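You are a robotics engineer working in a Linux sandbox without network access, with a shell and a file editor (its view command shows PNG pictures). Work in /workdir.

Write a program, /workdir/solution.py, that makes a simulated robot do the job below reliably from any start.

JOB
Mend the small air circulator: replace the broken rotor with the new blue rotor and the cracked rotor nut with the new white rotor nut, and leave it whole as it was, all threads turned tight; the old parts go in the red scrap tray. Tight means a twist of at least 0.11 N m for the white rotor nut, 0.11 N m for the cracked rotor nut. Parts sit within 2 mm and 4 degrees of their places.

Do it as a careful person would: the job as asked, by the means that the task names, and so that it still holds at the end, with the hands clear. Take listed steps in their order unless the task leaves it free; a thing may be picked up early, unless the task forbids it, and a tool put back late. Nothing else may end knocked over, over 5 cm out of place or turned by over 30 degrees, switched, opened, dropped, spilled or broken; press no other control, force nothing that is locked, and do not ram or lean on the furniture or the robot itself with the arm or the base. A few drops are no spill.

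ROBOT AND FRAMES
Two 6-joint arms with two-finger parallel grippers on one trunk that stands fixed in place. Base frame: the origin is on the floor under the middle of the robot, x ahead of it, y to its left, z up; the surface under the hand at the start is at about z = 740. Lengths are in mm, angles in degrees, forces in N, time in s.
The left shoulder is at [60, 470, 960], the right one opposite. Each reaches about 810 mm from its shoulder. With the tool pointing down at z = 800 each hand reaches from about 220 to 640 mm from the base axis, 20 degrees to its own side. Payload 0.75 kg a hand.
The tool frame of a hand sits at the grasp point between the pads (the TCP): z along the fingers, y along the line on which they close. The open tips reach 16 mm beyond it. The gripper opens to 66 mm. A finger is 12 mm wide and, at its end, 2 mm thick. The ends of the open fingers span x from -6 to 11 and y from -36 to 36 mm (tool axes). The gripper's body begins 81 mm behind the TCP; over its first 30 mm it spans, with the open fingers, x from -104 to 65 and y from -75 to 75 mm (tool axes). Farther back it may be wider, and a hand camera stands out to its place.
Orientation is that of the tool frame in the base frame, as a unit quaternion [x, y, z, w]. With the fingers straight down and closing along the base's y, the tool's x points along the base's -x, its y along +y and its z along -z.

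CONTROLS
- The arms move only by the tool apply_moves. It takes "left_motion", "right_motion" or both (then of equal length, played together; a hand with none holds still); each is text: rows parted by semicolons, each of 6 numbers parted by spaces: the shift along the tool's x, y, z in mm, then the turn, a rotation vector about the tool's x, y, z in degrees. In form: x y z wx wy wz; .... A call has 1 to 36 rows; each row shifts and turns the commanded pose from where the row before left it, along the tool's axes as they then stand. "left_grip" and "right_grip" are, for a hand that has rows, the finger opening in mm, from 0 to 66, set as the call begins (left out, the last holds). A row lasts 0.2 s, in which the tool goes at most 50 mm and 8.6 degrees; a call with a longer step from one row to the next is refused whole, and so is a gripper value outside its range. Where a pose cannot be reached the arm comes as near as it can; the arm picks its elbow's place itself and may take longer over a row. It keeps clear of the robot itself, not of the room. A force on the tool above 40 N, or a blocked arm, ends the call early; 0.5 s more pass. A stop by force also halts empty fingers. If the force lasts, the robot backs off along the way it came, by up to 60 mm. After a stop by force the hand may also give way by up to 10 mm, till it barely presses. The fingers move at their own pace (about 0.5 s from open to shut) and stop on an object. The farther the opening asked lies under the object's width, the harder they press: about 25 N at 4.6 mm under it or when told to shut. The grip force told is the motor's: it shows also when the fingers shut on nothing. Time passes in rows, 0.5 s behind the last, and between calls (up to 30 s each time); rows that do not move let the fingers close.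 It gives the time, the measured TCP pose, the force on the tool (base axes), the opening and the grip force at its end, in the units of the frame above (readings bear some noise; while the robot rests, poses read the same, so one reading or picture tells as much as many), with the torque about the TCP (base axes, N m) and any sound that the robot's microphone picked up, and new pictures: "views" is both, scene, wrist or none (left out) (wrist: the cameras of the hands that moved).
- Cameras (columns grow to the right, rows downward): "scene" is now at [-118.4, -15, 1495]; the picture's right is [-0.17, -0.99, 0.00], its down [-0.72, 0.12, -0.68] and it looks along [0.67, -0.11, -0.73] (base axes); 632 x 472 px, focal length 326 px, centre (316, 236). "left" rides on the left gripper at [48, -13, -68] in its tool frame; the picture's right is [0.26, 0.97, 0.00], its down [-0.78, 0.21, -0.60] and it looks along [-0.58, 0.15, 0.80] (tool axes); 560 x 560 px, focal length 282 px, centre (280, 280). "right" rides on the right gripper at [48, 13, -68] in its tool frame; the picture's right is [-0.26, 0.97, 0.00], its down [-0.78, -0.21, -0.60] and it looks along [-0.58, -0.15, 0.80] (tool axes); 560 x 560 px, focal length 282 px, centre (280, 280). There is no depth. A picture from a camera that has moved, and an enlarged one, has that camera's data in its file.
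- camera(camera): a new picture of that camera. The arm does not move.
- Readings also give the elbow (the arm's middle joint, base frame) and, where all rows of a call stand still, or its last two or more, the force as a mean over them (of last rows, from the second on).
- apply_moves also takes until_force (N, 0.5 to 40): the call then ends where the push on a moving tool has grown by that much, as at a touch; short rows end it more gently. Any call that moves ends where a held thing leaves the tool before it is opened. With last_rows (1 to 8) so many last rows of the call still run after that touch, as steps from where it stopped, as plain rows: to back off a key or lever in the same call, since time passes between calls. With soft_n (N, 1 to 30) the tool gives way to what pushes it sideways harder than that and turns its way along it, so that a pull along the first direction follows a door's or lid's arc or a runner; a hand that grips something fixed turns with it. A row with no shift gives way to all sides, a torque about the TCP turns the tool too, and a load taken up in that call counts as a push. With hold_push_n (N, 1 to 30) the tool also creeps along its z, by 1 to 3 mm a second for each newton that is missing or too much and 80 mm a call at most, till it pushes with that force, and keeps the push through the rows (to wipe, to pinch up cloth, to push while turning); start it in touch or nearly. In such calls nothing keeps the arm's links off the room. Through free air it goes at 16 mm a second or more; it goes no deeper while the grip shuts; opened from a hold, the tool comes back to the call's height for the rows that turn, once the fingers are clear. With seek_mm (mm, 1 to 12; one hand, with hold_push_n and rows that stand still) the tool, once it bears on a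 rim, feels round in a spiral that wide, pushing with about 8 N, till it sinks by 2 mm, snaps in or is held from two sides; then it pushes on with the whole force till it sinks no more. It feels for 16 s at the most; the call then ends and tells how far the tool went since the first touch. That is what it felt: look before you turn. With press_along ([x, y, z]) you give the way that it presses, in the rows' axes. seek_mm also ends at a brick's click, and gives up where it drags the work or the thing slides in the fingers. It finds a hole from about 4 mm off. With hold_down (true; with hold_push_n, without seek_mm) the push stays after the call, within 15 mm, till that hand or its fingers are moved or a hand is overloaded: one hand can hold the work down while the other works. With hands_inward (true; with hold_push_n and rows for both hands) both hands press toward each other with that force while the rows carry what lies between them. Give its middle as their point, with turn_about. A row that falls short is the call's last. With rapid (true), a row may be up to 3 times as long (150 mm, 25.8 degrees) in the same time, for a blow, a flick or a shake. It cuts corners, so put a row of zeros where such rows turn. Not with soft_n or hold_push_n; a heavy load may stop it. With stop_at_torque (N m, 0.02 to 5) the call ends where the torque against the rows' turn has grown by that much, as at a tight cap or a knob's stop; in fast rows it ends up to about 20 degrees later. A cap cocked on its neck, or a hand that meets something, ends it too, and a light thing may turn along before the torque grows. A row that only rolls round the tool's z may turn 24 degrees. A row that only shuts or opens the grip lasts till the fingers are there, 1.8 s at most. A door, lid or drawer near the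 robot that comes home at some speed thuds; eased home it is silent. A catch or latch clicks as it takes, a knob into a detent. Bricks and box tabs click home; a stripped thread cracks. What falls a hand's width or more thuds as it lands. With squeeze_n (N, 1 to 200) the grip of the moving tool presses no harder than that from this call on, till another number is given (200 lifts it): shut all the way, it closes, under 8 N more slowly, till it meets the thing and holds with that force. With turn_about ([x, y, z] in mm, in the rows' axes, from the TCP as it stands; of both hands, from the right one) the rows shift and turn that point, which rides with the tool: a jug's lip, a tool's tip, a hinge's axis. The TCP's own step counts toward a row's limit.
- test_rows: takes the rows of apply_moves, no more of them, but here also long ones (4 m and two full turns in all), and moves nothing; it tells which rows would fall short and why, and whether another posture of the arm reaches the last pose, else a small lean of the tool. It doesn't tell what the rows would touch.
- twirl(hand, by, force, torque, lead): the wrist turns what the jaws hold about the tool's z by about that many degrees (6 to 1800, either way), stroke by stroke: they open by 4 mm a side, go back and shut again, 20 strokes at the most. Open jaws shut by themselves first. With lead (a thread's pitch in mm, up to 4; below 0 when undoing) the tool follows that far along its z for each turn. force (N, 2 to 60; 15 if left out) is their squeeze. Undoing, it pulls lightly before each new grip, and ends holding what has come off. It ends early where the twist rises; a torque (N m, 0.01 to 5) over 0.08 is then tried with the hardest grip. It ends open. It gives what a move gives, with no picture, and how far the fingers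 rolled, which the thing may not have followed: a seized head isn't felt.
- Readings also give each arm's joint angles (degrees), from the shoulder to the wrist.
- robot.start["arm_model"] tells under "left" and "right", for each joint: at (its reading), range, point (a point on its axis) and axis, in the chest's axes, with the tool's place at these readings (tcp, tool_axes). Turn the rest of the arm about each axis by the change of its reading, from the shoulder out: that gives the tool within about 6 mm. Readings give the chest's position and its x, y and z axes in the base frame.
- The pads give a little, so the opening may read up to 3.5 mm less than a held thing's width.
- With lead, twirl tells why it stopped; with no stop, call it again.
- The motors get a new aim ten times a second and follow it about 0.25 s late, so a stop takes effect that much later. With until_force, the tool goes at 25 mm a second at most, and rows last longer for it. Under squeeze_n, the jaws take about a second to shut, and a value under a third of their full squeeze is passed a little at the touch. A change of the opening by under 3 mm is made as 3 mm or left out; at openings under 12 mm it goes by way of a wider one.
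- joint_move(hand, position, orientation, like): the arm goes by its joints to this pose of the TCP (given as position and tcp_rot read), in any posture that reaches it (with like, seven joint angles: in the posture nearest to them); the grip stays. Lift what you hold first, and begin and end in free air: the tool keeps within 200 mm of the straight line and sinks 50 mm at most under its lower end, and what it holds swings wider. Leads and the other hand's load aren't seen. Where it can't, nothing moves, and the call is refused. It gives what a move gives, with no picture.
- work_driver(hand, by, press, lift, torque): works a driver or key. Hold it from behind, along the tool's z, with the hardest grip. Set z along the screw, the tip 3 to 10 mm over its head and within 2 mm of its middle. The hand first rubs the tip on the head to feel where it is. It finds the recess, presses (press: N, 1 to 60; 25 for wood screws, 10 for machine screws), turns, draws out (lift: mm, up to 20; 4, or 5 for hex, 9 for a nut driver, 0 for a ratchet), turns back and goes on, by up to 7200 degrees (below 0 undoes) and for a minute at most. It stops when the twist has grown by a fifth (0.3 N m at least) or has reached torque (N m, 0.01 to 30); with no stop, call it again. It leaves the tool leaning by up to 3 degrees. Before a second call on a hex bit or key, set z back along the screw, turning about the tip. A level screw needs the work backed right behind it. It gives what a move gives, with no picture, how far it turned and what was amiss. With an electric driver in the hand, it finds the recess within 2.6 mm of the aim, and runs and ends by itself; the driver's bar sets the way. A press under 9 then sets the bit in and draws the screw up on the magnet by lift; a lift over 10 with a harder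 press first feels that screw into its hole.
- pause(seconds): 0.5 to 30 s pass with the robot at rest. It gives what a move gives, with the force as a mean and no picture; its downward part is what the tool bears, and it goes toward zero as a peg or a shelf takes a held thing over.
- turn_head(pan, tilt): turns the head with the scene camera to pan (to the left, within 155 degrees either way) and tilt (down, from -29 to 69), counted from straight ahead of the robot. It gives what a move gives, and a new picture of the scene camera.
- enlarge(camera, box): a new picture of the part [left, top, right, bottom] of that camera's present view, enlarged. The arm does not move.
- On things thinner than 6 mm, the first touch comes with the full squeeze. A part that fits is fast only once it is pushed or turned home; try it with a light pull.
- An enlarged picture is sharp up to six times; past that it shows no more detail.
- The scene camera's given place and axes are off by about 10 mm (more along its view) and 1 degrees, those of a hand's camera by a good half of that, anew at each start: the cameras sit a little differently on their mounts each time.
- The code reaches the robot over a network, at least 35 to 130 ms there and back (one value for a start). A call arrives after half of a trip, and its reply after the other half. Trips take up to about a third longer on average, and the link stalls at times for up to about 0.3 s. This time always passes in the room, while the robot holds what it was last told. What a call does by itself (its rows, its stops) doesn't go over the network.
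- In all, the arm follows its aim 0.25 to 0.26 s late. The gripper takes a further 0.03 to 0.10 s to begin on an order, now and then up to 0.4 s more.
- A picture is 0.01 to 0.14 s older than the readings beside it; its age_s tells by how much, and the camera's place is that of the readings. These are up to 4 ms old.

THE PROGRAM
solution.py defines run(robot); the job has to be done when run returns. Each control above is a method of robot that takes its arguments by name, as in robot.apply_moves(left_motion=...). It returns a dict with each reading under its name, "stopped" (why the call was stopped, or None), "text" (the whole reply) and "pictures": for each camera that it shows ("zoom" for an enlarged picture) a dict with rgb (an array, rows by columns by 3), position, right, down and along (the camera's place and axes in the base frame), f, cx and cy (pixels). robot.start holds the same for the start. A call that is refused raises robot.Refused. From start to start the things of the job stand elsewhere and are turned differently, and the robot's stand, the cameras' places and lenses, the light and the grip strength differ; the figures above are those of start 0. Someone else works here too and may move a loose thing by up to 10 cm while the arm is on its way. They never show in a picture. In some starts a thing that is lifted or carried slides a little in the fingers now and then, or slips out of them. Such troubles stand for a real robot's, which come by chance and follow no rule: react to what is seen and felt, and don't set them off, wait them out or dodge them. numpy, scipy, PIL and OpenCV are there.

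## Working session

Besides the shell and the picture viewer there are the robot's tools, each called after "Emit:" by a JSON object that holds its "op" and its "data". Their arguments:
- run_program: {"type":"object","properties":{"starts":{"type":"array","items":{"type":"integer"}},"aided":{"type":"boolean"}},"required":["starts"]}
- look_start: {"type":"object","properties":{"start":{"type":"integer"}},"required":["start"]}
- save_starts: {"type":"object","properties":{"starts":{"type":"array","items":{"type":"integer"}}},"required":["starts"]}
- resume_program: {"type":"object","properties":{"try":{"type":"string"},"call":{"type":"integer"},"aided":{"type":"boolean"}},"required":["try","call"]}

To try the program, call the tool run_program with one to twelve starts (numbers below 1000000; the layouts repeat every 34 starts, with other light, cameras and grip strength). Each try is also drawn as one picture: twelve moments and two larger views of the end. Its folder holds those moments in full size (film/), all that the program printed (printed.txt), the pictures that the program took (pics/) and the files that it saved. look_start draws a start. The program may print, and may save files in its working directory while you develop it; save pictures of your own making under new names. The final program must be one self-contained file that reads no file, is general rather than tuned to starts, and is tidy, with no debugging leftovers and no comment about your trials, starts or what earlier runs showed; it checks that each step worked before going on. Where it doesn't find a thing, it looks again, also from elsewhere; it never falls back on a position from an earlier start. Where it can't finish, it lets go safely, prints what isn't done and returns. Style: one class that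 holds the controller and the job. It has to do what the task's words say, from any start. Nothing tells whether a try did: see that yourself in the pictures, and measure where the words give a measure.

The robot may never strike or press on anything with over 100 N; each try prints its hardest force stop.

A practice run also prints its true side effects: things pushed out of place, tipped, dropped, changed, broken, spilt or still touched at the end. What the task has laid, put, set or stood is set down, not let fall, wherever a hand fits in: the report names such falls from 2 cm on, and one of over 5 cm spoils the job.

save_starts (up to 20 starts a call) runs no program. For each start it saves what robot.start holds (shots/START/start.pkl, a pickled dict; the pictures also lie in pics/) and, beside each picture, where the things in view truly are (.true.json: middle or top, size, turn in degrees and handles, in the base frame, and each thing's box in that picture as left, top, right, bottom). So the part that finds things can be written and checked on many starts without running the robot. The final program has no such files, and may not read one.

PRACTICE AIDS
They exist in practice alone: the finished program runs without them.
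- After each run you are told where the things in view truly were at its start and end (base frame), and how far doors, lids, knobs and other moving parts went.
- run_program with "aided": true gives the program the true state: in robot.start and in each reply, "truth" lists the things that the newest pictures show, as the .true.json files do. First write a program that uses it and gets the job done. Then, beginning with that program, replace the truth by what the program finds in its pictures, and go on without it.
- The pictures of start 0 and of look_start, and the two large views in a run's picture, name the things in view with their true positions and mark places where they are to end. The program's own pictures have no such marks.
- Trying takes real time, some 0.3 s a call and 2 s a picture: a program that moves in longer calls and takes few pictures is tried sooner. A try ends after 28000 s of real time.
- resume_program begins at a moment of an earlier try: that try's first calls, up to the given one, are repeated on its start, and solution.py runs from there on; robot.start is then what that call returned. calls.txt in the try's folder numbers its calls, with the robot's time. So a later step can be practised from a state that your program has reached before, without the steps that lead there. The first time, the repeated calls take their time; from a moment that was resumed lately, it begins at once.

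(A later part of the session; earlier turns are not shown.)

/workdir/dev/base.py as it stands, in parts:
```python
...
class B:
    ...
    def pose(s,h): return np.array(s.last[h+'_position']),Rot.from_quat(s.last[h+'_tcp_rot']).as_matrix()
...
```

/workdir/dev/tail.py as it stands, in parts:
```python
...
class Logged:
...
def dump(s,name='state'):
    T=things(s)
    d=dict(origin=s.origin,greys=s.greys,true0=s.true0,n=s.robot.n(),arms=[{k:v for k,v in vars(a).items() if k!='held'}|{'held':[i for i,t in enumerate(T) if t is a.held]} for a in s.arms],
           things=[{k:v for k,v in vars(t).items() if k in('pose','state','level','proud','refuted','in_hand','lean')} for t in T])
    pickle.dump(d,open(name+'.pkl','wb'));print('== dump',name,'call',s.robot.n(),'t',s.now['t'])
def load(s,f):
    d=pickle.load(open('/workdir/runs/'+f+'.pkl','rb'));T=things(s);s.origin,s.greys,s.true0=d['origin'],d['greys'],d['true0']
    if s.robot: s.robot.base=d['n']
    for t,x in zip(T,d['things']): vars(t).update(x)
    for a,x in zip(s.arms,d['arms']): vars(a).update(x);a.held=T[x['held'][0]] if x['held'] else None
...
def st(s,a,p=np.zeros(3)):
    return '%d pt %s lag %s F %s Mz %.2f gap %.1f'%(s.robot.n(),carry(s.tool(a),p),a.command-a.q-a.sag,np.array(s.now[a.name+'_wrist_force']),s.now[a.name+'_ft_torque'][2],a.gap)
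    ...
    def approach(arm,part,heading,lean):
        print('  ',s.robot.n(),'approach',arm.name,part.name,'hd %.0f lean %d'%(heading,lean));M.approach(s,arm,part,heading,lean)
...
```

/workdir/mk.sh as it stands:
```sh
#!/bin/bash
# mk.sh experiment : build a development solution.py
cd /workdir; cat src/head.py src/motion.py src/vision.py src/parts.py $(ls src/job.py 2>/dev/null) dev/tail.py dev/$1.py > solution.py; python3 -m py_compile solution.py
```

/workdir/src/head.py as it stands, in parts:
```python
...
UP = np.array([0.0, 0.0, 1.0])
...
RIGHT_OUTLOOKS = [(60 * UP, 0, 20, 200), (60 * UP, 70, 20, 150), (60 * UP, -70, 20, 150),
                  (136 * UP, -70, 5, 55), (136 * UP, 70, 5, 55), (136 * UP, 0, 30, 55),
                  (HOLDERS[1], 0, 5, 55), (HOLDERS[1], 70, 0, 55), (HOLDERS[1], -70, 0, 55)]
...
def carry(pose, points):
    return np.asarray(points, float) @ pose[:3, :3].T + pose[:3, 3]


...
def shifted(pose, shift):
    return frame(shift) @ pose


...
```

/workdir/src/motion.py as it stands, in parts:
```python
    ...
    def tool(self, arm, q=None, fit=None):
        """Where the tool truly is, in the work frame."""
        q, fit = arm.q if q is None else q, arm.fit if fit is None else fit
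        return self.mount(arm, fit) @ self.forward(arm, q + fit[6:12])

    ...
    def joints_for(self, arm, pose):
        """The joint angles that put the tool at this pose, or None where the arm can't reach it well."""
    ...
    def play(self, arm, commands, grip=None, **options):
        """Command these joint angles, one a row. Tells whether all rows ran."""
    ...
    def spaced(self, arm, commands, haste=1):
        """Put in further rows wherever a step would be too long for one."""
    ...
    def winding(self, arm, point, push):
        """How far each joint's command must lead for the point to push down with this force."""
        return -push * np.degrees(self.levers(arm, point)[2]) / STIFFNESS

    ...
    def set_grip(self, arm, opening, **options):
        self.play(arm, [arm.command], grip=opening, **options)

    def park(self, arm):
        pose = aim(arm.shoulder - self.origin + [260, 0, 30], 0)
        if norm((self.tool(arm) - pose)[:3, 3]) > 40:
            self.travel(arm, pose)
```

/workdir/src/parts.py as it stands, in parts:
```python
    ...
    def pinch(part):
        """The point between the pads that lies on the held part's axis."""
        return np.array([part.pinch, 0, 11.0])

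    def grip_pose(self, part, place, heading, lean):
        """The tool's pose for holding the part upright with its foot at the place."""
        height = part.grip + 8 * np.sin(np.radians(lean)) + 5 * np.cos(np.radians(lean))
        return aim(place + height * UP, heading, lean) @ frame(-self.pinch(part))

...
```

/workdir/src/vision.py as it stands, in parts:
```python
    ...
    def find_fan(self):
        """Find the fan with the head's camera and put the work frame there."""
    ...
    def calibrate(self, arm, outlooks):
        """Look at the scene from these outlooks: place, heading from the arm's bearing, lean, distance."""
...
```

View /workdir/runs/029_start0/film.png

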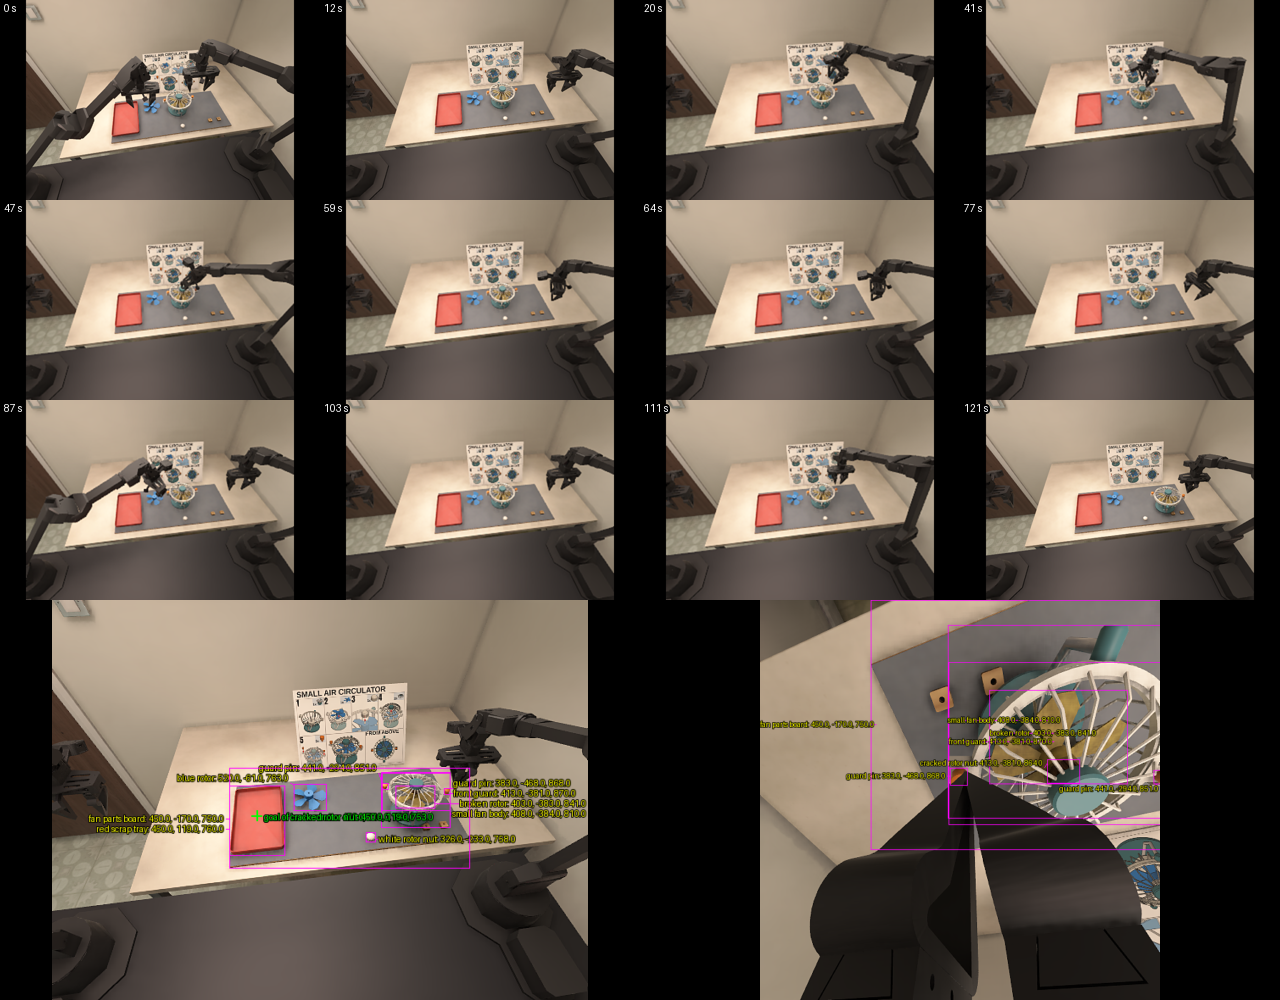

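```bash
cd /workdir; for d in runs/01[456]_start*; do echo -n "$(basename $d): "; grep '^R' $d/out.txt | awk '{printf "%s/%s ",$3,$4}' | rev | cut -c1-110 | rev; done; for r in 017 018; do sed -n '/^def main/,$p' runs/${r}_start0/solution.py | head -14; head -c 1500 runs/${r}_start0/out.txt; done
```

```text
014_start1: 014_start13: 014_start35: 014_start6: 014_start69: 015_start10: 015_start12: 015_start2: 015_start32: 015_start34: 015_start4: 015_start5: 015_start68: 015_start8: 015_start9: 016_start103: 016_start137: 016_start15: 016_start19: 016_start25: 016_start29: 016_start40: 016_start47: 016_start49: 016_start53: 016_start59: 016_start63: def main(s):
    load(s,'012_start0/state');s.true0=np.array([470,-235,749]);a=s.right
    G=np.array([2,0,9.5]);print(st(s,a,G),tr(s,'guard pin'))
    T=s.tool(a);held=inv(T)@frame(carry(T,G)-23.7*UP)
    v=zoom(s,a,carry(T,G)-15*UP,70,'a')
    r=s.match(v,inv(v.pose)@T@held,pinshape,[2,2,1,4,4,.01],30);print(show(r));P=v.pose@r.pose;print(step_of(P),np.sqrt(np.diag(inv(r.information+np.diag([1,1,1,.1,.1,100])))))
    held=inv(T)@P;H=HOLDERS[0]
    want=frame(H+8*UP,spin([0,0,0]))
    s.move(a,want@inv(held));s.settle(a,held[:3,3],H+5*UP);print(st(s,a,held[:3,3]))
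    v=zoom(s,a,H+6*UP,70,'b');T=s.tool(a)
    r=s.match(v,inv(v.pose)@T@held,pinshape,[1,1,1,2,2,.01],12);print(show(r),step_of(v.pose@r.pose));held=inv(T)@v.pose@r.pose
    r=s.match(v,inv(v.pose)@frame(H),lambda e:ring(0*UP,2.75,DARK,24),[2,2,.1,.01,.01,.01],25);H=(v.pose@r.pose)[:3,3];print(show(r),H)
    tip=held[:3,3];s.settle(a,tip,H+2*UP);print(st(s,a,tip));zoom(s,a,H+6*UP,70,'c')
    for z,f in ((-2,0),(-5,1),(-9,2),(-13,3),(-13,6)):
0 pt [-127.75 -185.04   62.69] lag [0.2  0.5  0.6  0.02 0.29 0.15] F [ 1.8 -0.1  1.7] M [-0.01  0.05  0.05] gap 15.6/25 [([1.0, 88.0, 105.0], -92.0, 0), ([-128.0, -186.0, 51.0], -50.0, 5)]
(23, 0.59, 5.4, False)
[-126.89 -186.77   40.23    0.39   -6.79   -0.  ] [0.12 0.09 0.18 0.28 0.38 0.1 ]
13 pt [-127.9  -184.95   18.27] lag [-0.33  0.69 -0.    0.    0.58  0.  ] F [-0.5  0.7  2.3] M [-0.01  0.07 -0.01] gap 15.6/25
(20, 0.51, 0.1, False) [-127.91 -184.82   18.16    0.21    0.6     0.07]
(6, 0.25, 0.0, False) [-130.   -185.15   12.5 ]
24 pt [-129.47 -184.75   14.26] lag [-0.38 -0.33 -0.    0.    0.36  0.  ] F [ 1.5 -0.1 -1.4] M [-0.03  0.01 -0.07] gap 15.6/25
-2 0 26 pt [-127.77 -184.63   11.96] lag [ 0.2   0.84 -0.03 -0.32  0.22  0.04] F [-2.9 -1.1 10.6] M [-0.05  0.15 -0.07] gap 15.6/25
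-5 1 27 pt [-128.04 -183.72    7.87] lag [-0.23  0.65  0.03 -0.75  0.32  0.47] F [-1.5  0.9  4.3] M [ 0.07  0.15 -0.06] gap 15.6/25
-9 2 28 pt [-128.16 -183.43    5.58] lag [-0.51  1.11  0.01 -0.54  0.14 -0.03] F [-5.5  0.2 16.6] M [-0.03  0.21 -0.04] gap 15.6/25
-13 3 29 pt [-127.64 -183.32    4.67] lag [-0.21  1.71  0.18 -0.97 -0.64  0.69] F [-6.   1.4 23. ] M [0.1  0.18 0.01] gap 15.7/25
-13 6 30 pt [-127.3  -183.94    3.68] lag [-0.54  1.78  0.25 -0.26 -0.1  -0.26] F [-6.5  0.6 23.6] M [ 0.    0.17 -0.03] gap 15.5/25
[([1.0, 87.0, 105.0], -92.0, 0), ([-130.0, -185.0, 13.0], -57.0, 0)]
[([1.0, 87.0, 105.0], -92.0, 0), ([-130.0, -185.0, 13.0], -57.0, 0)]
dump state at call 36 t 163.7
realdef main(s):
    load(s,'017_start0/state');s.true0=np.array([470,-235,749]);a=s.right
    G=np.array([2,0,9.5])
    around(s,a,HOLDERS[0]+5*UP,'h',70,[(40,15,130),(-40,15,130),(110,15,130),(40,35,130)])
    around(s,a,HOLDERS[1],'k',70,[(40,0,130),(-40,15,130),(110,15,130)])
    around(s,a,np.array([-6,-96,105]),'l',70,[(0,0,130),(-70,10,130),(90,10,130),(20,35,130)])
    P=np.array([.5,87.5,116.7]);hd,lean=0,10
    s.travel(a,holding(P+14*UP,G,hd,lean),height=170,grip=28);zoom(s,a,P,70,'p0')
    s.move(a,holding(P,G,hd,lean));s.settle(a,G,P,.8,4)
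    s.set_grip(a,0);print(st(s,a,G));dump(s,'g')
    if a.gap>19: return
    w=wind(s,a,a.q,G,UP)
    for f in range(1,14):
        p=carry(s.tool(a),G);q=s.joints_for(a,holding(P*[1,1,0]+p[2]*UP,G,hd,lean))
no reach h 3
36 pt [  0.08  87.88 115.66] lag [ 0.09  0.47  0.58 -0.2  -0.36  0.25] F [-0.7 -0.8  3.8] M [0.08 0.01 0.08] gap 15.5/25
dump g at call 36 t 259.0
R 1 [-0.4  0.5 -1. ] 0.4
R 2 [-0.5  0.5 -1. ] -1.1
R 3 [-0.5  0.5 -1. ] -2.9
R 4 [-0.4  0.6 -0.9] -4.9
R 5 [-0.4  0.5 -0.9] -5.2
R 6 [-0.4  0.6 -0.9] -6.1
R 7 [ 0.8  0.2 -0.9] -6.4
R 8 [ 1.1  0.  -0.9] -5.8
R 9 [ 2.  -0.5 -0.5] -8.2
R 10 [ 2.3 -0.5 -0.3] -7.7
R 11 [3.2 0.1 3.2] -4.3
R 12 [ 5.3  0.8 14.7] -3.2
T [([7.0, 88.0, 121.0], -93.0, 1), ([-130.0, -185.0, 13.0], -57.0, 0)] | [([-1.0, -4.0, 55.0], -94.0, 0)]
dump state at call 49 t 269.0
real time 74 cpu 1bash: rev: command not found
bash: rev: command not found
bash: rev: command not found
bash: rev: command not found
bash: rev: command not found
bash: rev: command not found
bash: rev: command not found
bash: rev: command not found
bash: rev: command not found
bash: rev: command not found
bash: rev: command not found
bash: rev: command not found
bash: rev: command not found
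bash: rev: command not found
bash: rev: command not found
bash: rev: command not found
bash: rev: command not found
bash: rev: command not found
bash: rev: command not found
bash: rev: command not found
bash: rev: command not found
bash: rev: command not found
bash: rev: command not found
bash: rev: command not found
bash: rev: command not found
bash: rev: command not found
bash: rev: command not found
bash: rev: command not found
bash: rev: command not found
bash: rev: command not found
bash: rev: command not found
bash: rev: command not found
bash: rev: command not found
bash: rev: command not found
bash: rev: command not found
bash: rev: command not found
bash: rev: command not found
bash: rev: command not found
bash: rev: command not found
bash: rev: command not found
bash: rev: command not found
bash: rev: command not found
bash: rev: command not found
bash: rev: command not found
bash: rev: command not found
bash: rev: command not found
bash: rev: command not found
bash: rev: command not found
bash: rev: command not found
bash: rev: command not found
bash: rev: command not found
bash: rev: command not found
bash: rev: command not found
bash: rev: command not found
```

```bash
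cd /workdir; python3 - <<'E'
import glob,pickle,numpy as np
for d in sorted(glob.glob('runs/01[456]_start*')):
    R=[l.split() for l in open(d+'/out.txt') if l.startswith('R ')]
    try:
        L=pickle.load(open(d+'/log.pkl','rb'));o=[]
        for n,k,r,_ in L[-len(R)-1:-1]:
            th=r['truth'];f=[t for t in th if t['name']=='small fan body'];p=sorted([t['centre'] for t in th if t['name']=='guard pin'],key=lambda c:c[1])
            o.append('%d/%s'%(p[0][2]-854,f[0]['tilt']))
    except Exception as e: o=[str(e)]
    print(d[5:],len(R),' '.join('%s(%s)'%(r[3],x) for r,x in list(zip(R,o))[-8:]))
E
```

```text
014_start1 0 
014_start13 0 
014_start35 0 
014_start6 0 
014_start69 0 
015_start10 12 -5.6(1/0) -7.1(1/0) -8.1(2/1) -8.4(3/1) -8.2(3/1) -8.9(4/1) -1.8(15/0) -3.0(27/0)
015_start12 14 -6.9(1/0) -8.0(1/0) -8.1(2/1) -8.5(3/1) -8.9(4/2) -9.1(6/2) -10.2(8/3) -2.2(24/0)
015_start2 13 -7.5(0/0) -7.1(0/0) -8.4(1/0) -8.8(1/0) -8.6(2/1) -9.4(2/1) -3.2(13/0) -2.9(26/0)
015_start32 9 -4.6(0/0) -5.8(1/0) -2.8(3/0) -2.6(3/0) -4.2(4/0) -3.7(8/0) -2.4(15/0) -3.3(23/0)
015_start34 12 -5.7(1/0) -6.0(0/0) -7.7(1/0) -7.1(1/0) -8.3(2/1) -9.5(3/1) -2.0(14/0) -3.7(25/0)
015_start4 18 -9.4(2/1) -10.0(3/1) -10.6(5/2) -10.6(6/2) -10.8(8/3) -10.4(11/4) -10.7(15/6) -11.4(21/8)
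015_start5 14 -5.2(1/0) -6.7(1/0) -6.0(1/0) -8.7(2/1) -9.2(4/1) -9.4(4/1) -9.7(5/2) -3.3(19/0)
015_start68 16 -9.2(4/1) -9.6(4/2) -10.3(5/2) -11.6(6/2) -9.8(10/4) -11.1(13/5) -11.5(16/6) -11.9(21/8)
015_start8 15 -8.0(2/1) -7.7(3/1) -10.2(3/1) -10.2(4/1) -10.1(4/2) -11.0(6/2) -11.3(8/3) -2.4(23/0)
015_start9 11 -2.5(2/0) -2.8(2/0) -3.0(2/0) -3.6(3/0) -4.4(5/0) -3.0(9/0) -3.0(15/0) -3.4(23/0)
016_start103 10 -4.0(0/0) -4.0(0/0) -4.6(0/0) -4.6(0/0) -6.9(0/0) -2.9(4/0) -2.6(11/0) -3.0(20/0)
016_start137 8 -2.4(0/0) -1.7(0/0) -4.0(0/0) -4.5(0/0) -5.9(0/0) -2.0(3/0) -3.4(6/0) -2.0(13/0)
016_start15 9 -2.9(0/0) -0.9(0/0) 0.8(2/0) -2.5(3/0) -4.6(4/0) -2.7(6/0) -4.1(9/0) -2.7(16/0)
016_start19 10 0.0(0/0) 1.0(0/0) -1.7(0/0) -3.5(0/0) -1.0(3/0) -3.9(5/0) -4.1(8/0) -3.9(15/0)
016_start25 9 0.0(2/0) -2.2(3/0) -2.7(3/0) -3.0(4/0) -2.1(5/0) -3.5(7/0) -3.2(9/0) -3.0(15/0)
016_start29 7 1.0(0/0) -2.1(0/0) 0.1(2/0) -3.2(3/0) -3.7(5/0) -2.9(6/0) -2.3(12/0)
016_start40 8 -7.2(0/0) -0.8(2/0) -2.4(2/0) -3.6(2/0) -2.4(3/0) -3.6(4/0) -2.9(6/0) -2.3(11/0)
016_start47 8 -0.2(0/0) -0.4(2/0) 0.1(2/0) 0.2(2/0) -2.8(3/0) -3.8(5/0) -3.6(8/0) -2.8(14/0)
016_start49 11 -5.7(0/0) -2.2(0/0) -1.2(0/0) -2.5(0/0) -2.8(2/0) -2.9(2/0) -3.6(3/0) -3.4(4/0)
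016_start53 9 0.7(0/0) -0.4(0/0) 0.2(0/0) -0.3(2/0) -4.1(3/0) -3.0(5/0) -3.3(8/0) -3.4(15/0)
016_start59 7 -3.1(0/0) -1.7(3/0) -1.8(3/0) -4.2(3/0) -3.0(4/0) -3.6(8/0) -2.9(13/0)
016_start63 9 0.2(0/0) -0.2(0/0) -1.3(0/0) -0.5(0/0) -0.4(1/0) -3.2(3/0) -3.1(7/0) -2.4(13/0)
```

```bash
cd /workdir; sed -n '/^def main/,$p' runs/016_start15/solution.py | head -8; cat runs/016_start15/out.txt | tail -16 | cut -c1-160; echo; sed -n '/^def main/,$p' runs/014_start1/solution.py | head -12; for d in runs/014_*; do echo $d; tail -9 $d/out.txt | cut -c1-150; done
```

```text
def main(s):
    begin(s);a=s.right;b=s.left
    calib(s,a,RV);s.park(a);calib(s,b,LV);dump(s,'cal')
    az=s.azimuth(b,np.zeros(3));H=np.array([0,0,136.])-4*along(az);tip=np.array([11,0,16.])
    s.travel(b,holding(H+25*UP,tip,az,48),height=230,grip=0);s.move(b,holding(H+2*UP,tip,az,48))
    for f in (6,15,22): s.creep(b,tip,carry(s.tool(b),tip)*[0,0,1]+H*[1,1,0]-.3*UP,force=-f*UP);print(st(s,b,tip))
    P=PIN_SEATS[0]+23.7*UP;G=np.array([2,0,9.5]);hd,lean=0,10
    s.travel(a,holding(P+14*UP,G,hd,lean),height=170,grip=28)
27 pt [ -3.4    4.65 142.34] lag [-0.24  0.46  0.67  0.24  0.79 -0.15] F [ 1.3 -1.7  6.9] M [-0.1  -0.06  0.01] gap 0.0/26
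28 pt [ -3.53   5.27 142.32] lag [-0.13  2.92  1.71 -0.2   2.15  0.27] F [ 0.9 -2.4 19.1] M [-0.18 -0.17 -0.04] gap 0.0/26
29 pt [ -5.4    6.63 142.2 ] lag [-0.08  4.16  2.28 -0.34  3.14  0.4 ] F [-0.1  0.3 28.9] M [-0.34 -0.18 -0.02] gap 0.0/26
37 pt [  0.62 -91.53 115.69] lag [-0.09 -0.67 -0.04 -0.01  0.5   0.05] F [ 1.6  2.  -0.2] M [ 0.13 -0.02 -0.03] gap 15.4/32
dump g at call 37 t 70.1
R 1 -1.0 -0.1 29.7
R 2 -1.0 -2.9 28.6
R 3 -0.9 -0.9 28.8
R 4 0.5 0.8 28.4
R 5 1.7 -2.5 28.5
R 6 2.5 -4.6 27.5
R 7 4.9 -2.7 28.1
R 8 7.7 -4.1 28.7
R 9 14.7 -2.7 27.7
T [([0.0, 92.0, 105.0], -90.0, 0), ([4.0, -90.0, 121.0], -89.0, 2)] | [([0.0, 0.0, 55.0], -90.0, 0)]
real time 117 cpu 1

def main(s):
    begin(s);a=s.right;b=s.left
    calib(s,a,RV);s.park(a);calib(s,b,LV);dump(s,'cal')
    az=s.azimuth(b,np.zeros(3));H=np.array([0,0,136.])-6*along(az);tip=np.array([6,0,16.])
    s.travel(b,holding(H+25*UP,tip,az,48),height=230,grip=0);s.move(b,holding(H+2*UP,tip,az,48))
    s.creep(b,tip,H,force=-8*UP);print(st(s,b,tip));s.creep(b,tip,H,force=-30*UP);print(st(s,b,tip))
    P=PIN_SEATS[0]+23.7*UP;G=np.array([2,0,9.5]);hd,lean=0,10
    s.travel(a,holding(P+14*UP,G,hd,lean),height=170,grip=28)
    s.move(a,holding(P,G,hd,lean));s.settle(a,G,P,.8)
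    s.set_grip(a,0);print(st(s,a,G));dump(s,'g')
    if a.gap>19: return
    for f in range(2,30,2):
runs/014_start1
dump g at call 42 t 70.8
2 43 pt [ -1.03 -91.88 115.71] lag [-0.19 -0.88 -0.13 -0.39 -0.39  0.15] F [ 0.1  0.  -0.6] M [-0.18  0.04  0.11] gap 15.5/33
4 44 pt [ -0.79 -92.   115.85] lag [-0.06 -1.04 -0.34 -0.63 -0.34 -0.04] F [ 0.2 -1.1  0.4] M [-0.2   0.11  0.01] gap 15.5/33
6 45 pt [ -0.58 -92.05 115.79] lag [-0.22 -1.3  -0.41 -0.05 -0.45 -0.03] F [ 0.6 -0.8 -1.6] M [-0.18  0.07  0.13] gap 15.5/33
8 46 pt [ -0.34 -91.9  116.41] lag [-0.03 -1.39 -0.64 -0.37 -0.36 -0.03] F [-1.1 -3.2 -2.3] M [-0.17  0.03  0.01] gap 15.5/33
10 47 pt [  1.06 -92.02 120.01] lag [ 0.28 -1.27 -0.73 -0.7  -0.37  0.51] F [ 0.5 -0.4 -1.8] M [-0.09  0.04 -0.04] gap 15.5/33
12 48 pt [  1.23 -84.45 130.3 ] lag [ 0.   -1.01 -0.37 -0.48 -0.01  0.05] F [-0.2  0.1 -3.1] M [-0.02  0.    0.03] gap 15.5/33
[([-1.0, 92.0, 105.0], -89.0, 0), ([3.0, -84.0, 121.0], -92.0, 4)] | [([1.0, 0.0, 55.0], -89.0, 0)]
real time 115 cpu 1
runs/014_start13
2 43 pt [ -2.17 -92.1  115.39] lag [-0.44 -0.85 -0.15 -0.21 -0.66  0.  ] F [-2.1 -1.4 -2.3] M [ 0.07 -0.01  0.04] gap 15.5/33
  STOP 44 apply_moves stopped in row 1 (left hand): the force on the tool passed its limit at 44 N (the readings are from after the stop); the command
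4 44 pt [ -2.47 -92.1  115.59] lag [ 0.  0. -0.  0.  0.  0.] F [-0.9 -0.9  4. ] M [ 0.09  0.   -0.05] gap 15.5/33
6 45 pt [ -0.29 -91.95 115.72] lag [-0.46 -1.29 -0.41 -0.15 -0.43 -0.04] F [ 0.6  1.5 -5.2] M [ 0.04  0.15 -0.03] gap 15.5/33
8 46 pt [  1.16 -91.73 116.04] lag [-0.16 -1.51 -0.51 -0.61 -0.09  0.08] F [ 1.8  3.3 -7.4] M [0.01 0.17 0.02] gap 15.5/33
10 47 pt [  3.21 -91.95 122.69] lag [ 0.21 -1.11 -0.4  -0.35 -0.38 -0.  ] F [-1.9 -1.  -4.2] M [ 0.07 -0.05 -0.09] gap 15.5/33
12 48 pt [  6.69 -92.02 132.79] lag [ 0.3  -0.93 -0.62 -0.1   0.16 -0.08] F [ 0.6 -0.3 -2. ] M [ 0.06 -0.03  0.01] gap 15.5/33
[([-1.0, 92.0, 105.0], -89.0, 0), ([9.0, -92.0, 123.0], -88.0, 1)] | [([1.0, 0.0, 55.0], -89.0, 0)]
real time 107 cpu 2
runs/014_start35
37 pt [ -0.71 -92.04 116.17] lag [-0.27 -0.42  0.02 -0.11 -0.2   0.04] F [0.6 1.9 0.4] M [ 0.07 -0.07  0.01] gap 15.4/33
dump g at call 37 t 70.5
2 38 pt [ -0.69 -92.32 116.09] lag [-0.25 -0.8  -0.27 -0.3  -0.1  -0.03] F [ 2.5  2.7 -3.3] M [-0.01 -0.02 -0.07] gap 15.4/33
4 39 pt [ -0.69 -92.31 116.19] lag [-0.21 -1.06 -0.29 -0.42 -0.42  0.  ] F [ 1.   0.8 -4.8] M [ 0.12 -0.06 -0.05] gap 15.4/33
6 40 pt [ -0.59 -92.31 116.19] lag [-0.2  -1.28 -0.42 -0.63 -0.48  0.01] F [ 0.2  3.2 -6.7] M [ 0.01  0.11 -0.01] gap 15.4/33
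8 41 pt [  0.7  -92.07 120.68] lag [-0.24 -0.94 -0.59 -0.38 -0.47 -0.04] F [-1.2  0.8 -3. ] M [-0.03  0.12  0.01] gap 15.4/33
10 42 pt [  4.08 -92.35 130.27] lag [ 0.3  -0.62 -0.65 -0.26 -0.06 -0.  ] F [ 0.5  0.4 -2.8] M [0.03 0.01 0.02] gap 15.4/33
[([0.0, 92.0, 105.0], -90.0, 0), ([4.0, -92.0, 119.0], -89.0, 5)] | [([0.0, 0.0, 55.0], -90.0, 0)]
real time 91 cpu 1
runs/014_start6
42 pt [ -1.43 -91.47 114.77] lag [-0.09 -0.67 -0.19 -0.87  0.21  0.31] F [3.6 2.1 0. ] M [-0.05  0.01 -0.04] gap 15.4/33
dump g at call 42 t 70.8
2 43 pt [ -1.24 -91.56 114.81] lag [-0.26 -0.83 -0.2  -0.38 -0.22  0.21] F [1.2 1.2 0.2] M [-0.21  0.08 -0.03] gap 15.4/33
4 44 pt [ -1.14 -91.59 114.85] lag [-0.07 -1.11 -0.2  -0.87 -0.47  0.64] F [-0.1  0.7 -1.3] M [-0.2  -0.05 -0.03] gap 15.4/33
6 45 pt [ -0.78 -91.46 114.92] lag [-0.3  -1.19 -0.58 -0.15 -0.12 -0.02] F [ 0.3 -0.5 -4.4] M [-0.18 -0.04  0.01] gap 15.4/33
8 46 pt [  0.96 -91.22 118.92] lag [ 0.01 -1.04 -0.49 -0.66 -0.28  0.47] F [ 1.8  0.  -3.1] M [-0.16  0.07 -0.04] gap 15.4/33
10 47 pt [  1.86 -88.49 126.99] lag [ 0.13 -0.86 -0.47 -0.64 -0.01  0.12] F [ 0.2  0.7 -1.4] M [-0.05  0.   -0.02] gap 15.4/33
[([0.0, 92.0, 105.0], -89.0, 0), ([4.0, -88.0, 118.0], -89.0, 2)] | [([1.0, 0.0, 55.0], -89.0, 0)]
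real time 101 cpu 2
runs/014_start69
dump g at call 42 t 74.0
2 43 pt [ -1.84 -92.15 115.68] lag [-0.4  -0.84 -0.13 -0.21 -0.61  0.01] F [-1.1 -1.  -1.1] M [ 0.01 -0.04  0.04] gap 15.4/31
4 44 pt [ -1.65 -92.03 116.78] lag [-0.4  -1.   -0.16 -0.43 -0.83  0.05] F [0.1 0.4 1.3] M [-0.18  0.12 -0.05] gap 15.4/31
6 45 pt [ -1.35 -92.22 116.88] lag [-0.35 -1.26 -0.42 -0.63 -0.63  0.29] F [-0.4  0.1 -1.4] M [-0.04  0.15 -0.04] gap 15.4/31
8 46 pt [ -0.5  -92.23 119.23] lag [-0.36 -1.19 -0.58 -0.62 -0.65 -0.18] F [-0.6 -0.5 -3.2] M [-0.05  0.05 -0.07] gap 15.4/31
10 47 pt [  1.39 -91.76 123.14] lag [-0.17 -1.33 -0.53 -0.7  -0.53  0.22] F [-1.5 -0.2 -3.5] M [0.   0.06 0.  ] gap 15.4/31
12 48 pt [  4.68 -90.82 133.11] lag [ 0.21 -0.94 -0.54 -0.45 -0.08 -0.08] F [ 0.6 -0.1 -2.2] M [ 0.08  0.01 -0.06] gap 15.4/31
[([0.0, 92.0, 105.0], -90.0, 0), ([6.0, -90.0, 123.0], -89.0, 4)] | [([0.0, 0.0, 55.0], -90.0, 0)]
real time 115 cpu 1
```

```bash
cd /workdir; grep -v '^ *$' runs/013_start0/out.txt | cut -c1-170 | head -14; cat > dev/y2.py <<'E'
def ft(s):
    th=s.now['truth'];f=[t for t in th if t['name']=='small fan body'];p=sorted([t['centre'] for t in th if t['name']=='guard pin'],key=lambda c:c[1])
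    return p[0][2]-854,f[0]['tilt']
def main(s):
    load(s,'029_start0/s01');a=s.right;pin=s.pins[0];G=s.pinch(pin);lean=0
    s.approach(a,pin,0,lean);s.set_grip(a,0,squeeze_n=7);print(st(s,a,G),s.now['right_finger_force'])
    for f in range(1,16):
        z=carry(s.tool(a),G)[2];P=s.grip_pose(pin,pin.pose[:3,3],0,lean);P=shifted(P,(z-carry(P,G)[2])*UP)
        s.play(a,s.spaced(a,[s.joints_for(a,P)+a.sag+s.winding(a,G,-f)+[0,-.55,0,0,0,0]]))
        print(f,st(s,a,G),ft(s))
        if ft(s)[0]>10 or ft(s)[1]>=3: break
E
./mk.sh y2
```

```text
2 25 1 pt [  2.76 -91.23 116.6 ] lag [-0.12 -0.89  0.14  0.49  0.   -0.81] F [ 2.6  0.9 -4.9] M [ 0.02 -0.05 -0.04] gap 15.6/25
2 -25 2 pt [ -1.27 -91.13 119.55] lag [ 0.04  0.11 -0.73 -0.95  0.22  1.01] F [-4.2 -1.4 -3.7] M [ 0.01  0.11 -0.01] gap 15.6/25
2 0 3 pt [  3.84 -91.22 118.2 ] lag [-0.07 -1.33  0.51  0.3  -0.2  -0.82] F [ 5.1  3.2 -4.5] M [ 0.05  0.08 -0.06] gap 15.6/25
[([-1.0, 92.0, 105.0], -89.0, 1), ([3.0, -92.0, 107.0], -89.0, 1)] | [([1.0, 0.0, 55.0], -89.0, 1)]
4 25 5 pt [  4.74 -90.51 118.53] lag [-0.01 -1.18  0.08  0.14  0.31 -0.05] F [ 5.7  2.4 -4.8] M [-0.06  0.11 -0.08] gap 15.6/25
4 -25 6 pt [ -0.27 -88.38 122.84] lag [-0.52  0.01 -0.87 -0.39  0.45  0.31] F [-4.6 -0.4 -5.5] M [ 0.04 -0.01  0.05] gap 15.6/25
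4 0 7 pt [  4.58 -87.87 122.72] lag [-0.32 -1.52  0.57 -0.21 -0.22 -0.27] F [ 6.2  4.  -6.7] M [-0.07  0.04 -0.11] gap 15.6/24
[([-2.0, 95.0, 104.0], -88.0, 2), ([4.0, -88.0, 111.0], -88.0, 2)] | [([2.0, 2.0, 57.0], -88.0, 2)]
6 25 9 pt [  4.95 -85.94 124.64] lag [-0.51 -1.35  0.19  0.07  0.13 -0.32] F [ 6.5  3.3 -6.8] M [-0.1   0.09 -0.05] gap 15.6/25
6 -25 10 pt [  1.16 -88.38 131.34] lag [-0.45 -0.03 -0.76 -0.79  0.23  0.58] F [-5.3 -0.6 -5.8] M [-0.03  0.    0.06] gap 15.4/25
6 0 11 pt [  5.15 -86.85 132.32] lag [-0.47 -1.47  0.16 -0.17  0.22 -0.33] F [ 6.2  4.2 -7.8] M [-0.07  0.06 -0.06] gap 15.4/25
[([-3.0, 95.0, 102.0], -88.0, 6), ([4.0, -88.0, 121.0], -84.0, 6)] | [([2.0, -2.0, 61.0], -88.0, 6)]
real time 54 cpu 1
```

Emit:
{"op": "resume_program", "data": {"try": "runs/029_start0", "call": 45, "aided": true}}

```text
start 0: the program ran to its end; ended at 127 s after 21 calls; force stops 0; side effects: sf pin1 is still touched; picture: runs/030_start0/film.png
truly, at the start (base frame, mm): blue rotor middle [520.0, -61.0, 763.0], turned -90.0 degrees; front guard middle [470.0, -235.0, 864.0], turned -90.0 degrees; white rotor nut middle [326.0, -233.0, 758.0], turned 18.0 degrees; guard pin middle [470.0, -143.0, 854.0], turned -90.0 degrees; guard pin middle [470.0, -327.0, 854.0], turned -90.0 degrees; broken rotor middle [463.0, -238.0, 835.0], turned -90.0 degrees; cracked rotor nut middle [470.0, -235.0, 858.0], turned -90.0 degrees; red scrap tray top [450.0, 119.0, 753.0], turned -90.0 degrees; small fan body middle [470.0, -235.0, 804.0], turned -90.0 degrees; red scrap tray middle [450.0, 119.0, 760.0], turned -90.0 degrees; fan parts board middle [450.0, -170.0, 750.0], turned -90.0 degrees
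truly, at the end (base frame, mm): blue rotor middle [520.0, -61.0, 763.0], turned -90.0 degrees; front guard middle [469.0, -229.0, 867.0], turned -90.0 degrees; white rotor nut middle [326.0, -233.0, 758.0], turned 18.0 degrees; guard pin middle [469.0, -138.0, 853.0], turned -90.0 degrees; guard pin middle [470.0, -322.0, 862.0], turned -89.0 degrees; broken rotor middle [462.0, -234.0, 838.0], turned -90.0 degrees; cracked rotor nut middle [469.0, -230.0, 861.0], turned -90.0 degrees; red scrap tray top [450.0, 119.0, 753.0], turned -90.0 degrees; small fan body middle [470.0, -232.0, 807.0], turned -90.0 degrees; fan parts board middle [450.0, -170.0, 750.0], turned -90.0 degrees; small air circulator leaflet middle [754.0, -249.0, 873.0], turned -91.0 degrees; red scrap tray middle [450.0, 119.0, 760.0], turned -90.0 degrees
```

```bash
cd /workdir; cat runs/030_start0/out.txt
```

```text
   45 approach right guard pin hd 0 lean 0
   48 loc fan h39 s1.00 o1 [-0.2 -0.  -0.3] y0.1 t0.0 T [0, 0, 0] y0 t0
   49 loc guard pin h40 s1.00 o0 [ -0.1 -92.   92.8] y0.1 t0.0 T [0, -92, 93] y0 t0
51 pt [ -0.1 -92.2 112.2] lag [-0.1  0.3  0.5 -0.3 -0.1 -0.3] F [0.2 1.  1.3] Mz -0.04 gap 16.2 6.6
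1 52 pt [ -0.  -92.2 112.1] lag [ 0.1 -0.8  0.1 -0.2 -0.3 -0. ] F [ 3.2  1.7 -0.6] Mz 0.00 gap 16.2 (0.0, 0)
2 53 pt [ -0.  -92.2 112.2] lag [ 0.1 -0.9  0.1 -0.2 -0.3 -0. ] F [ 0.8 -0.2 -1.5] Mz 0.02 gap 16.2 (0.0, 0)
3 54 pt [ -0.  -92.1 112.2] lag [ 0.  -0.9 -0.  -0.  -0.2  0. ] F [ 2.6  1.1 -2.6] Mz 0.04 gap 16.2 (0.0, 0)
4 55 pt [  0.1 -92.1 112.2] lag [ 0.  -1.  -0.1 -0.  -0.2  0. ] F [ 2.8  0.6 -3.2] Mz 0.00 gap 16.2 (0.0, 0)
5 56 pt [  0.1 -92.1 112.2] lag [ 0.  -1.1 -0.2 -0.  -0.2  0. ] F [ 2.2  0.2 -3.3] Mz 0.01 gap 16.2 (0.0, 0)
6 57 pt [  0.1 -92.1 112.2] lag [ 0.  -1.2 -0.2 -0.  -0.2  0. ] F [ 1.7  0.1 -3.8] Mz -0.04 gap 16.2 (0.0, 0)
7 58 pt [  0.3 -92.1 112.2] lag [ 0.  -1.3 -0.3  0.  -0.1  0. ] F [ 3.7  0.3 -5.3] Mz -0.01 gap 16.2 (0.0, 0)
8 59 pt [  0.5 -92.2 112.3] lag [ 0.  -1.4 -0.4  0.  -0.1  0. ] F [ 2.7  0.1 -6.9] Mz 0.02 gap 16.2 (0.0, 0)
9 60 pt [  0.4 -92.2 112.3] lag [ 0.  -1.5 -0.5  0.  -0.1  0. ] F [ 0.7  0.1 -7.3] Mz 0.02 gap 16.2 (0.0, 0)
10 61 pt [  0.4 -91.5 113.3] lag [ 0.  -1.5 -0.4 -0.1 -0.2  0.1] F [ 1.7  0.2 -6.1] Mz -0.05 gap 16.3 (1.0, 0)
11 62 pt [  0.1 -91.  113.9] lag [-0.1 -1.7 -0.5 -0.1 -0.3 -0.1] F [ 1.9  1.5 -7.5] Mz -0.01 gap 16.2 (2.0, 1)
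12 63 pt [  0.4 -90.3 114.9] lag [-0.1 -1.7 -0.6 -0.1 -0.   0.1] F [ 1.1  1.1 -8.1] Mz 0.04 gap 16.2 (3.0, 1)
13 64 pt [  0.4 -89.  116.3] lag [-0.2 -1.7 -0.7 -0.3  0.1  0. ] F [ 0.4  1.7 -8.6] Mz -0.01 gap 16.2 (4.0, 2)
14 65 pt [  0.4 -87.9 118.2] lag [-0.3 -1.8 -0.7 -0.4  0.  -0. ] F [ 0.6  2.  -9.7] Mz 0.00 gap 16.2 (6.0, 2)
15 66 pt [ -0.5 -86.4 120.4] lag [-0.5 -1.8 -0.8 -0.4  0.  -0.1] F [  1.2   2.3 -10.3] Mz -0.04 gap 16.2 (8.0, 3)
real time 35 cpu 1
```

```bash
cd /workdir; cat > dev/y2.py <<'E'
def ft(s):
    th=s.now['truth'];f=[t for t in th if t['name']=='small fan body'];p=sorted([t['centre'] for t in th if t['name']=='guard pin'],key=lambda c:c[1])
    return '%d/%d'%(p[0][2]-854,f[0]['tilt']),p[0][2]-854>10 or f[0]['tilt']>=3
def main(s):
    a=s.right
    for x in s.arms: s.park(x)
    s.find_fan();s.calibrate(a,RIGHT_OUTLOOKS[:5]);pin=s.pins[0];G=s.pinch(pin);lean=0
    s.approach(a,pin,0,lean);dump(s);s.set_grip(a,0);print('R',end=' ')
    for f in range(1,18):
        z=carry(s.tool(a),G)[2];P=s.grip_pose(pin,pin.pose[:3,3],0,lean);P=shifted(P,(z-carry(P,G)[2])*UP)
        s.play(a,s.spaced(a,[s.joints_for(a,P)+a.sag+s.winding(a,G,-f)+[0,-.55,0,0,0,0]]))
        print('%d:%.0f(%s)'%(f,s.now['right_wrist_force'][2],ft(s)[0]),end=' ')
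        if ft(s)[1]: break
E
./mk.sh y2
```

```text
(no output)
```

Emit:
{"op": "run_program", "data": {"starts": [15,19,25,29], "aided": true}}

```text
start 15: the program ran to its end; ended at 64 s after 37 calls; force stops 0; side effects: sf pin1 is still touched; picture: runs/031_start15/film.png
truly, at the start (base frame, mm): blue rotor middle [470.0, 89.0, 763.0], turned -90.0 degrees; front guard middle [420.0, -85.0, 864.0], turned -90.0 degrees; white rotor nut middle [459.0, -268.0, 758.0], turned 150.0 degrees; guard pin middle [420.0, 7.0, 854.0], turned -90.0 degrees; guard pin middle [420.0, -177.0, 854.0], turned -90.0 degrees; broken rotor middle [413.0, -88.0, 835.0], turned -90.0 degrees; red scrap tray top [400.0, 269.0, 753.0], turned -90.0 degrees; small fan body middle [420.0, -85.0, 804.0], turned -90.0 degrees; fan parts board middle [400.0, -20.0, 750.0], turned -90.0 degrees; red scrap tray middle [400.0, 269.0, 760.0], turned -90.0 degrees
truly, at the end (base frame, mm): blue rotor middle [470.0, 89.0, 763.0], turned -90.0 degrees; front guard middle [420.0, -84.0, 864.0], turned -90.0 degrees; white rotor nut middle [459.0, -268.0, 758.0], turned 150.0 degrees; guard pin middle [423.0, -174.0, 875.0], turned -90.0 degrees; broken rotor middle [413.0, -88.0, 835.0], turned -90.0 degrees; cracked rotor nut middle [420.0, -85.0, 858.0], turned -90.0 degrees; red scrap tray top [400.0, 269.0, 753.0], turned -90.0 degrees; small fan body middle [420.0, -85.0, 804.0], turned -90.0 degrees; fan parts board middle [400.0, -20.0, 750.0], turned -90.0 degrees; red scrap tray middle [400.0, 269.0, 760.0], turned -90.0 degrees; small air circulator leaflet middle [732.0, -69.0, 873.0], turned -93.0 degrees

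start 19: the program ran to its end; ended at 64 s after 39 calls; force stops 0; side effects: sf pin1 is still touched; picture: runs/031_start19/film.png
truly, at the start (base frame, mm): blue rotor middle [470.0, 89.0, 763.0], turned -90.0 degrees; front guard middle [420.0, -85.0, 864.0], turned -90.0 degrees; white rotor nut middle [399.0, -265.0, 758.0], turned 4.0 degrees; guard pin middle [420.0, 7.0, 854.0], turned -90.0 degrees; guard pin middle [420.0, -177.0, 854.0], turned -90.0 degrees; broken rotor middle [413.0, -88.0, 835.0], turned -90.0 degrees; cracked rotor nut middle [420.0, -85.0, 858.0], turned -90.0 degrees; red scrap tray top [400.0, 269.0, 753.0], turned -90.0 degrees; fan parts board middle [400.0, -20.0, 750.0], turned -90.0 degrees; small fan body middle [420.0, -85.0, 804.0], turned -90.0 degrees; red scrap tray middle [400.0, 269.0, 760.0], turned -90.0 degrees; small air circulator leaflet middle [707.0, -30.0, 873.0], turned -83.0 degrees
truly, at the end (base frame, mm): blue rotor middle [470.0, 89.0, 763.0], turned -90.0 degrees; front guard middle [420.0, -86.0, 864.0], turned -90.0 degrees; white rotor nut middle [399.0, -265.0, 758.0], turned 4.0 degrees; guard pin middle [420.0, 7.0, 854.0], turned -90.0 degrees; guard pin middle [426.0, -173.0, 875.0], turned -90.0 degrees; broken rotor middle [413.0, -89.0, 835.0], turned -90.0 degrees; cracked rotor nut middle [420.0, -85.0, 858.0], turned -90.0 degrees; red scrap tray top [400.0, 269.0, 753.0], turned -90.0 degrees; small fan body middle [420.0, -85.0, 804.0], turned -90.0 degrees; fan parts board middle [400.0, -20.0, 750.0], turned -90.0 degrees; small air circulator leaflet middle [707.0, -30.0, 873.0], turned -83.0 degrees; red scrap tray middle [400.0, 269.0, 760.0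], turned -90.0 degrees

start 25: the program ran to its end; ended at 62 s after 38 calls; force stops 0; side effects: sf pin1 is still touched; picture: runs/031_start25/film.png
truly, at the start (base frame, mm): blue rotor middle [470.0, 89.0, 763.0], turned -90.0 degrees; front guard middle [420.0, -85.0, 864.0], turned -90.0 degrees; white rotor nut middle [279.0, -223.0, 758.0], turned -132.0 degrees; guard pin middle [420.0, 7.0, 854.0], turned -90.0 degrees; guard pin middle [420.0, -177.0, 854.0], turned -90.0 degrees; broken rotor middle [413.0, -88.0, 835.0], turned -90.0 degrees; cracked rotor nut middle [420.0, -85.0, 858.0], turned -90.0 degrees; red scrap tray top [400.0, 269.0, 753.0], turned -90.0 degrees; red scrap tray middle [400.0, 269.0, 760.0], turned -90.0 degrees; fan parts board middle [400.0, -20.0, 750.0], turned -90.0 degrees; small fan body middle [420.0, -85.0, 804.0], turned -90.0 degrees
truly, at the end (base frame, mm): blue rotor middle [470.0, 89.0, 763.0], turned -90.0 degrees; front guard middle [420.0, -85.0, 864.0], turned -90.0 degrees; white rotor nut middle [279.0, -223.0, 758.0], turned -132.0 degrees; guard pin middle [420.0, 7.0, 854.0], turned -90.0 degrees; guard pin middle [422.0, -175.0, 869.0], turned -89.0 degrees; broken rotor middle [412.0, -89.0, 835.0], turned -90.0 degrees; cracked rotor nut middle [420.0, -85.0, 858.0], turned -90.0 degrees; red scrap tray top [400.0, 269.0, 753.0], turned -90.0 degrees; small fan body middle [420.0, -85.0, 804.0], turned -90.0 degrees; fan parts board middle [400.0, -20.0, 750.0], turned -90.0 degrees; small air circulator leaflet middle [702.0, -101.0, 873.0], turned -94.0 degrees; red scrap tray middle [400.0, 269.0, 760.0], turned -90.0 degrees

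start 29: the program ran to its end; ended at 67 s after 40 calls; force stops 0; side effects: sf pin1 is still touched; picture: runs/031_start29/film.png
truly, at the start (base frame, mm): blue rotor middle [470.0, 89.0, 763.0], turned -90.0 degrees; front guard middle [420.0, -85.0, 864.0], turned -90.0 degrees; white rotor nut middle [388.0, -264.0, 758.0], turned 84.0 degrees; guard pin middle [420.0, 7.0, 854.0], turned -90.0 degrees; guard pin middle [420.0, -177.0, 854.0], turned -90.0 degrees; broken rotor middle [413.0, -88.0, 835.0], turned -90.0 degrees; cracked rotor nut middle [420.0, -85.0, 858.0], turned -90.0 degrees; red scrap tray top [400.0, 269.0, 753.0], turned -90.0 degrees; fan parts board middle [400.0, -20.0, 750.0], turned -90.0 degrees; small fan body middle [420.0, -85.0, 804.0], turned -90.0 degrees; red scrap tray middle [400.0, 269.0, 760.0], turned -90.0 degrees; small air circulator leaflet middle [702.0, -22.0, 873.0], turned -86.0 degrees
truly, at the end (base frame, mm): blue rotor middle [470.0, 89.0, 763.0], turned -90.0 degrees; front guard middle [421.0, -85.0, 864.0], turned -89.0 degrees; white rotor nut middle [388.0, -264.0, 758.0], turned 84.0 degrees; guard pin middle [427.0, -173.0, 873.0], turned -90.0 degrees; broken rotor middle [414.0, -89.0, 835.0], turned -90.0 degrees; cracked rotor nut middle [421.0, -85.0, 858.0], turned -89.0 degrees; red scrap tray top [400.0, 269.0, 753.0], turned -90.0 degrees; small fan body middle [421.0, -85.0, 804.0], turned -89.0 degrees; fan parts board middle [400.0, -20.0, 750.0], turned -90.0 degrees; small air circulator leaflet middle [702.0, -22.0, 873.0], turned -86.0 degrees; red scrap tray middle [400.0, 269.0, 760.0], turned -90.0 degrees
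```

```bash
cd /workdir; grep -h '^R\|Error\|Setback' runs/031_*/out.txt
```

```text
R 1:-0(0/0) 2:-2(0/0) 3:-3(0/0) 4:-7(0/0) 5:-7(0/0) 6:-6(0/0) 7:-7(0/0) 8:-7(1/0) 9:-8(1/0) 10:-8(1/0) 11:-9(2/1)   SOUND 36 ['heard: pop']
R 1:-7(0/0) 2:-5(1/0) 3:-5(1/0) 4:-7(1/0) 5:-7(1/0) 6:-7(1/0) 7:-7(1/0) 8:-7(1/0) 9:-8(3/1) 10:-8(3/1) 11:-9(4/1) 12:-11(5/2) 13:-10(5/2) 14:-12(7/2)   SOUND 39 ['heard: pop']
R 1:-2(0/0) 2:-3(0/0) 3:-3(0/0) 4:-4(0/0) 5:-5(0/0) 6:-5(0/0) 7:-7(0/0) 8:-8(1/0) 9:-7(2/1) 10:-9(2/1) 11:-8(3/1) 12:-9(4/2)   SOUND 38 ['heard: pop']
R 1:-0(0/0) 2:0(0/0) 3:0(0/0) 4:-3(0/0) 5:-4(0/0) 6:-4(0/0) 7:-6(0/0) 8:-5(1/0) 9:-8(2/1) 10:-8(2/1) 11:-9(3/1) 12:-10(3/1) 13:-10(4/2)   SOUND 40 ['heard: pop']
```

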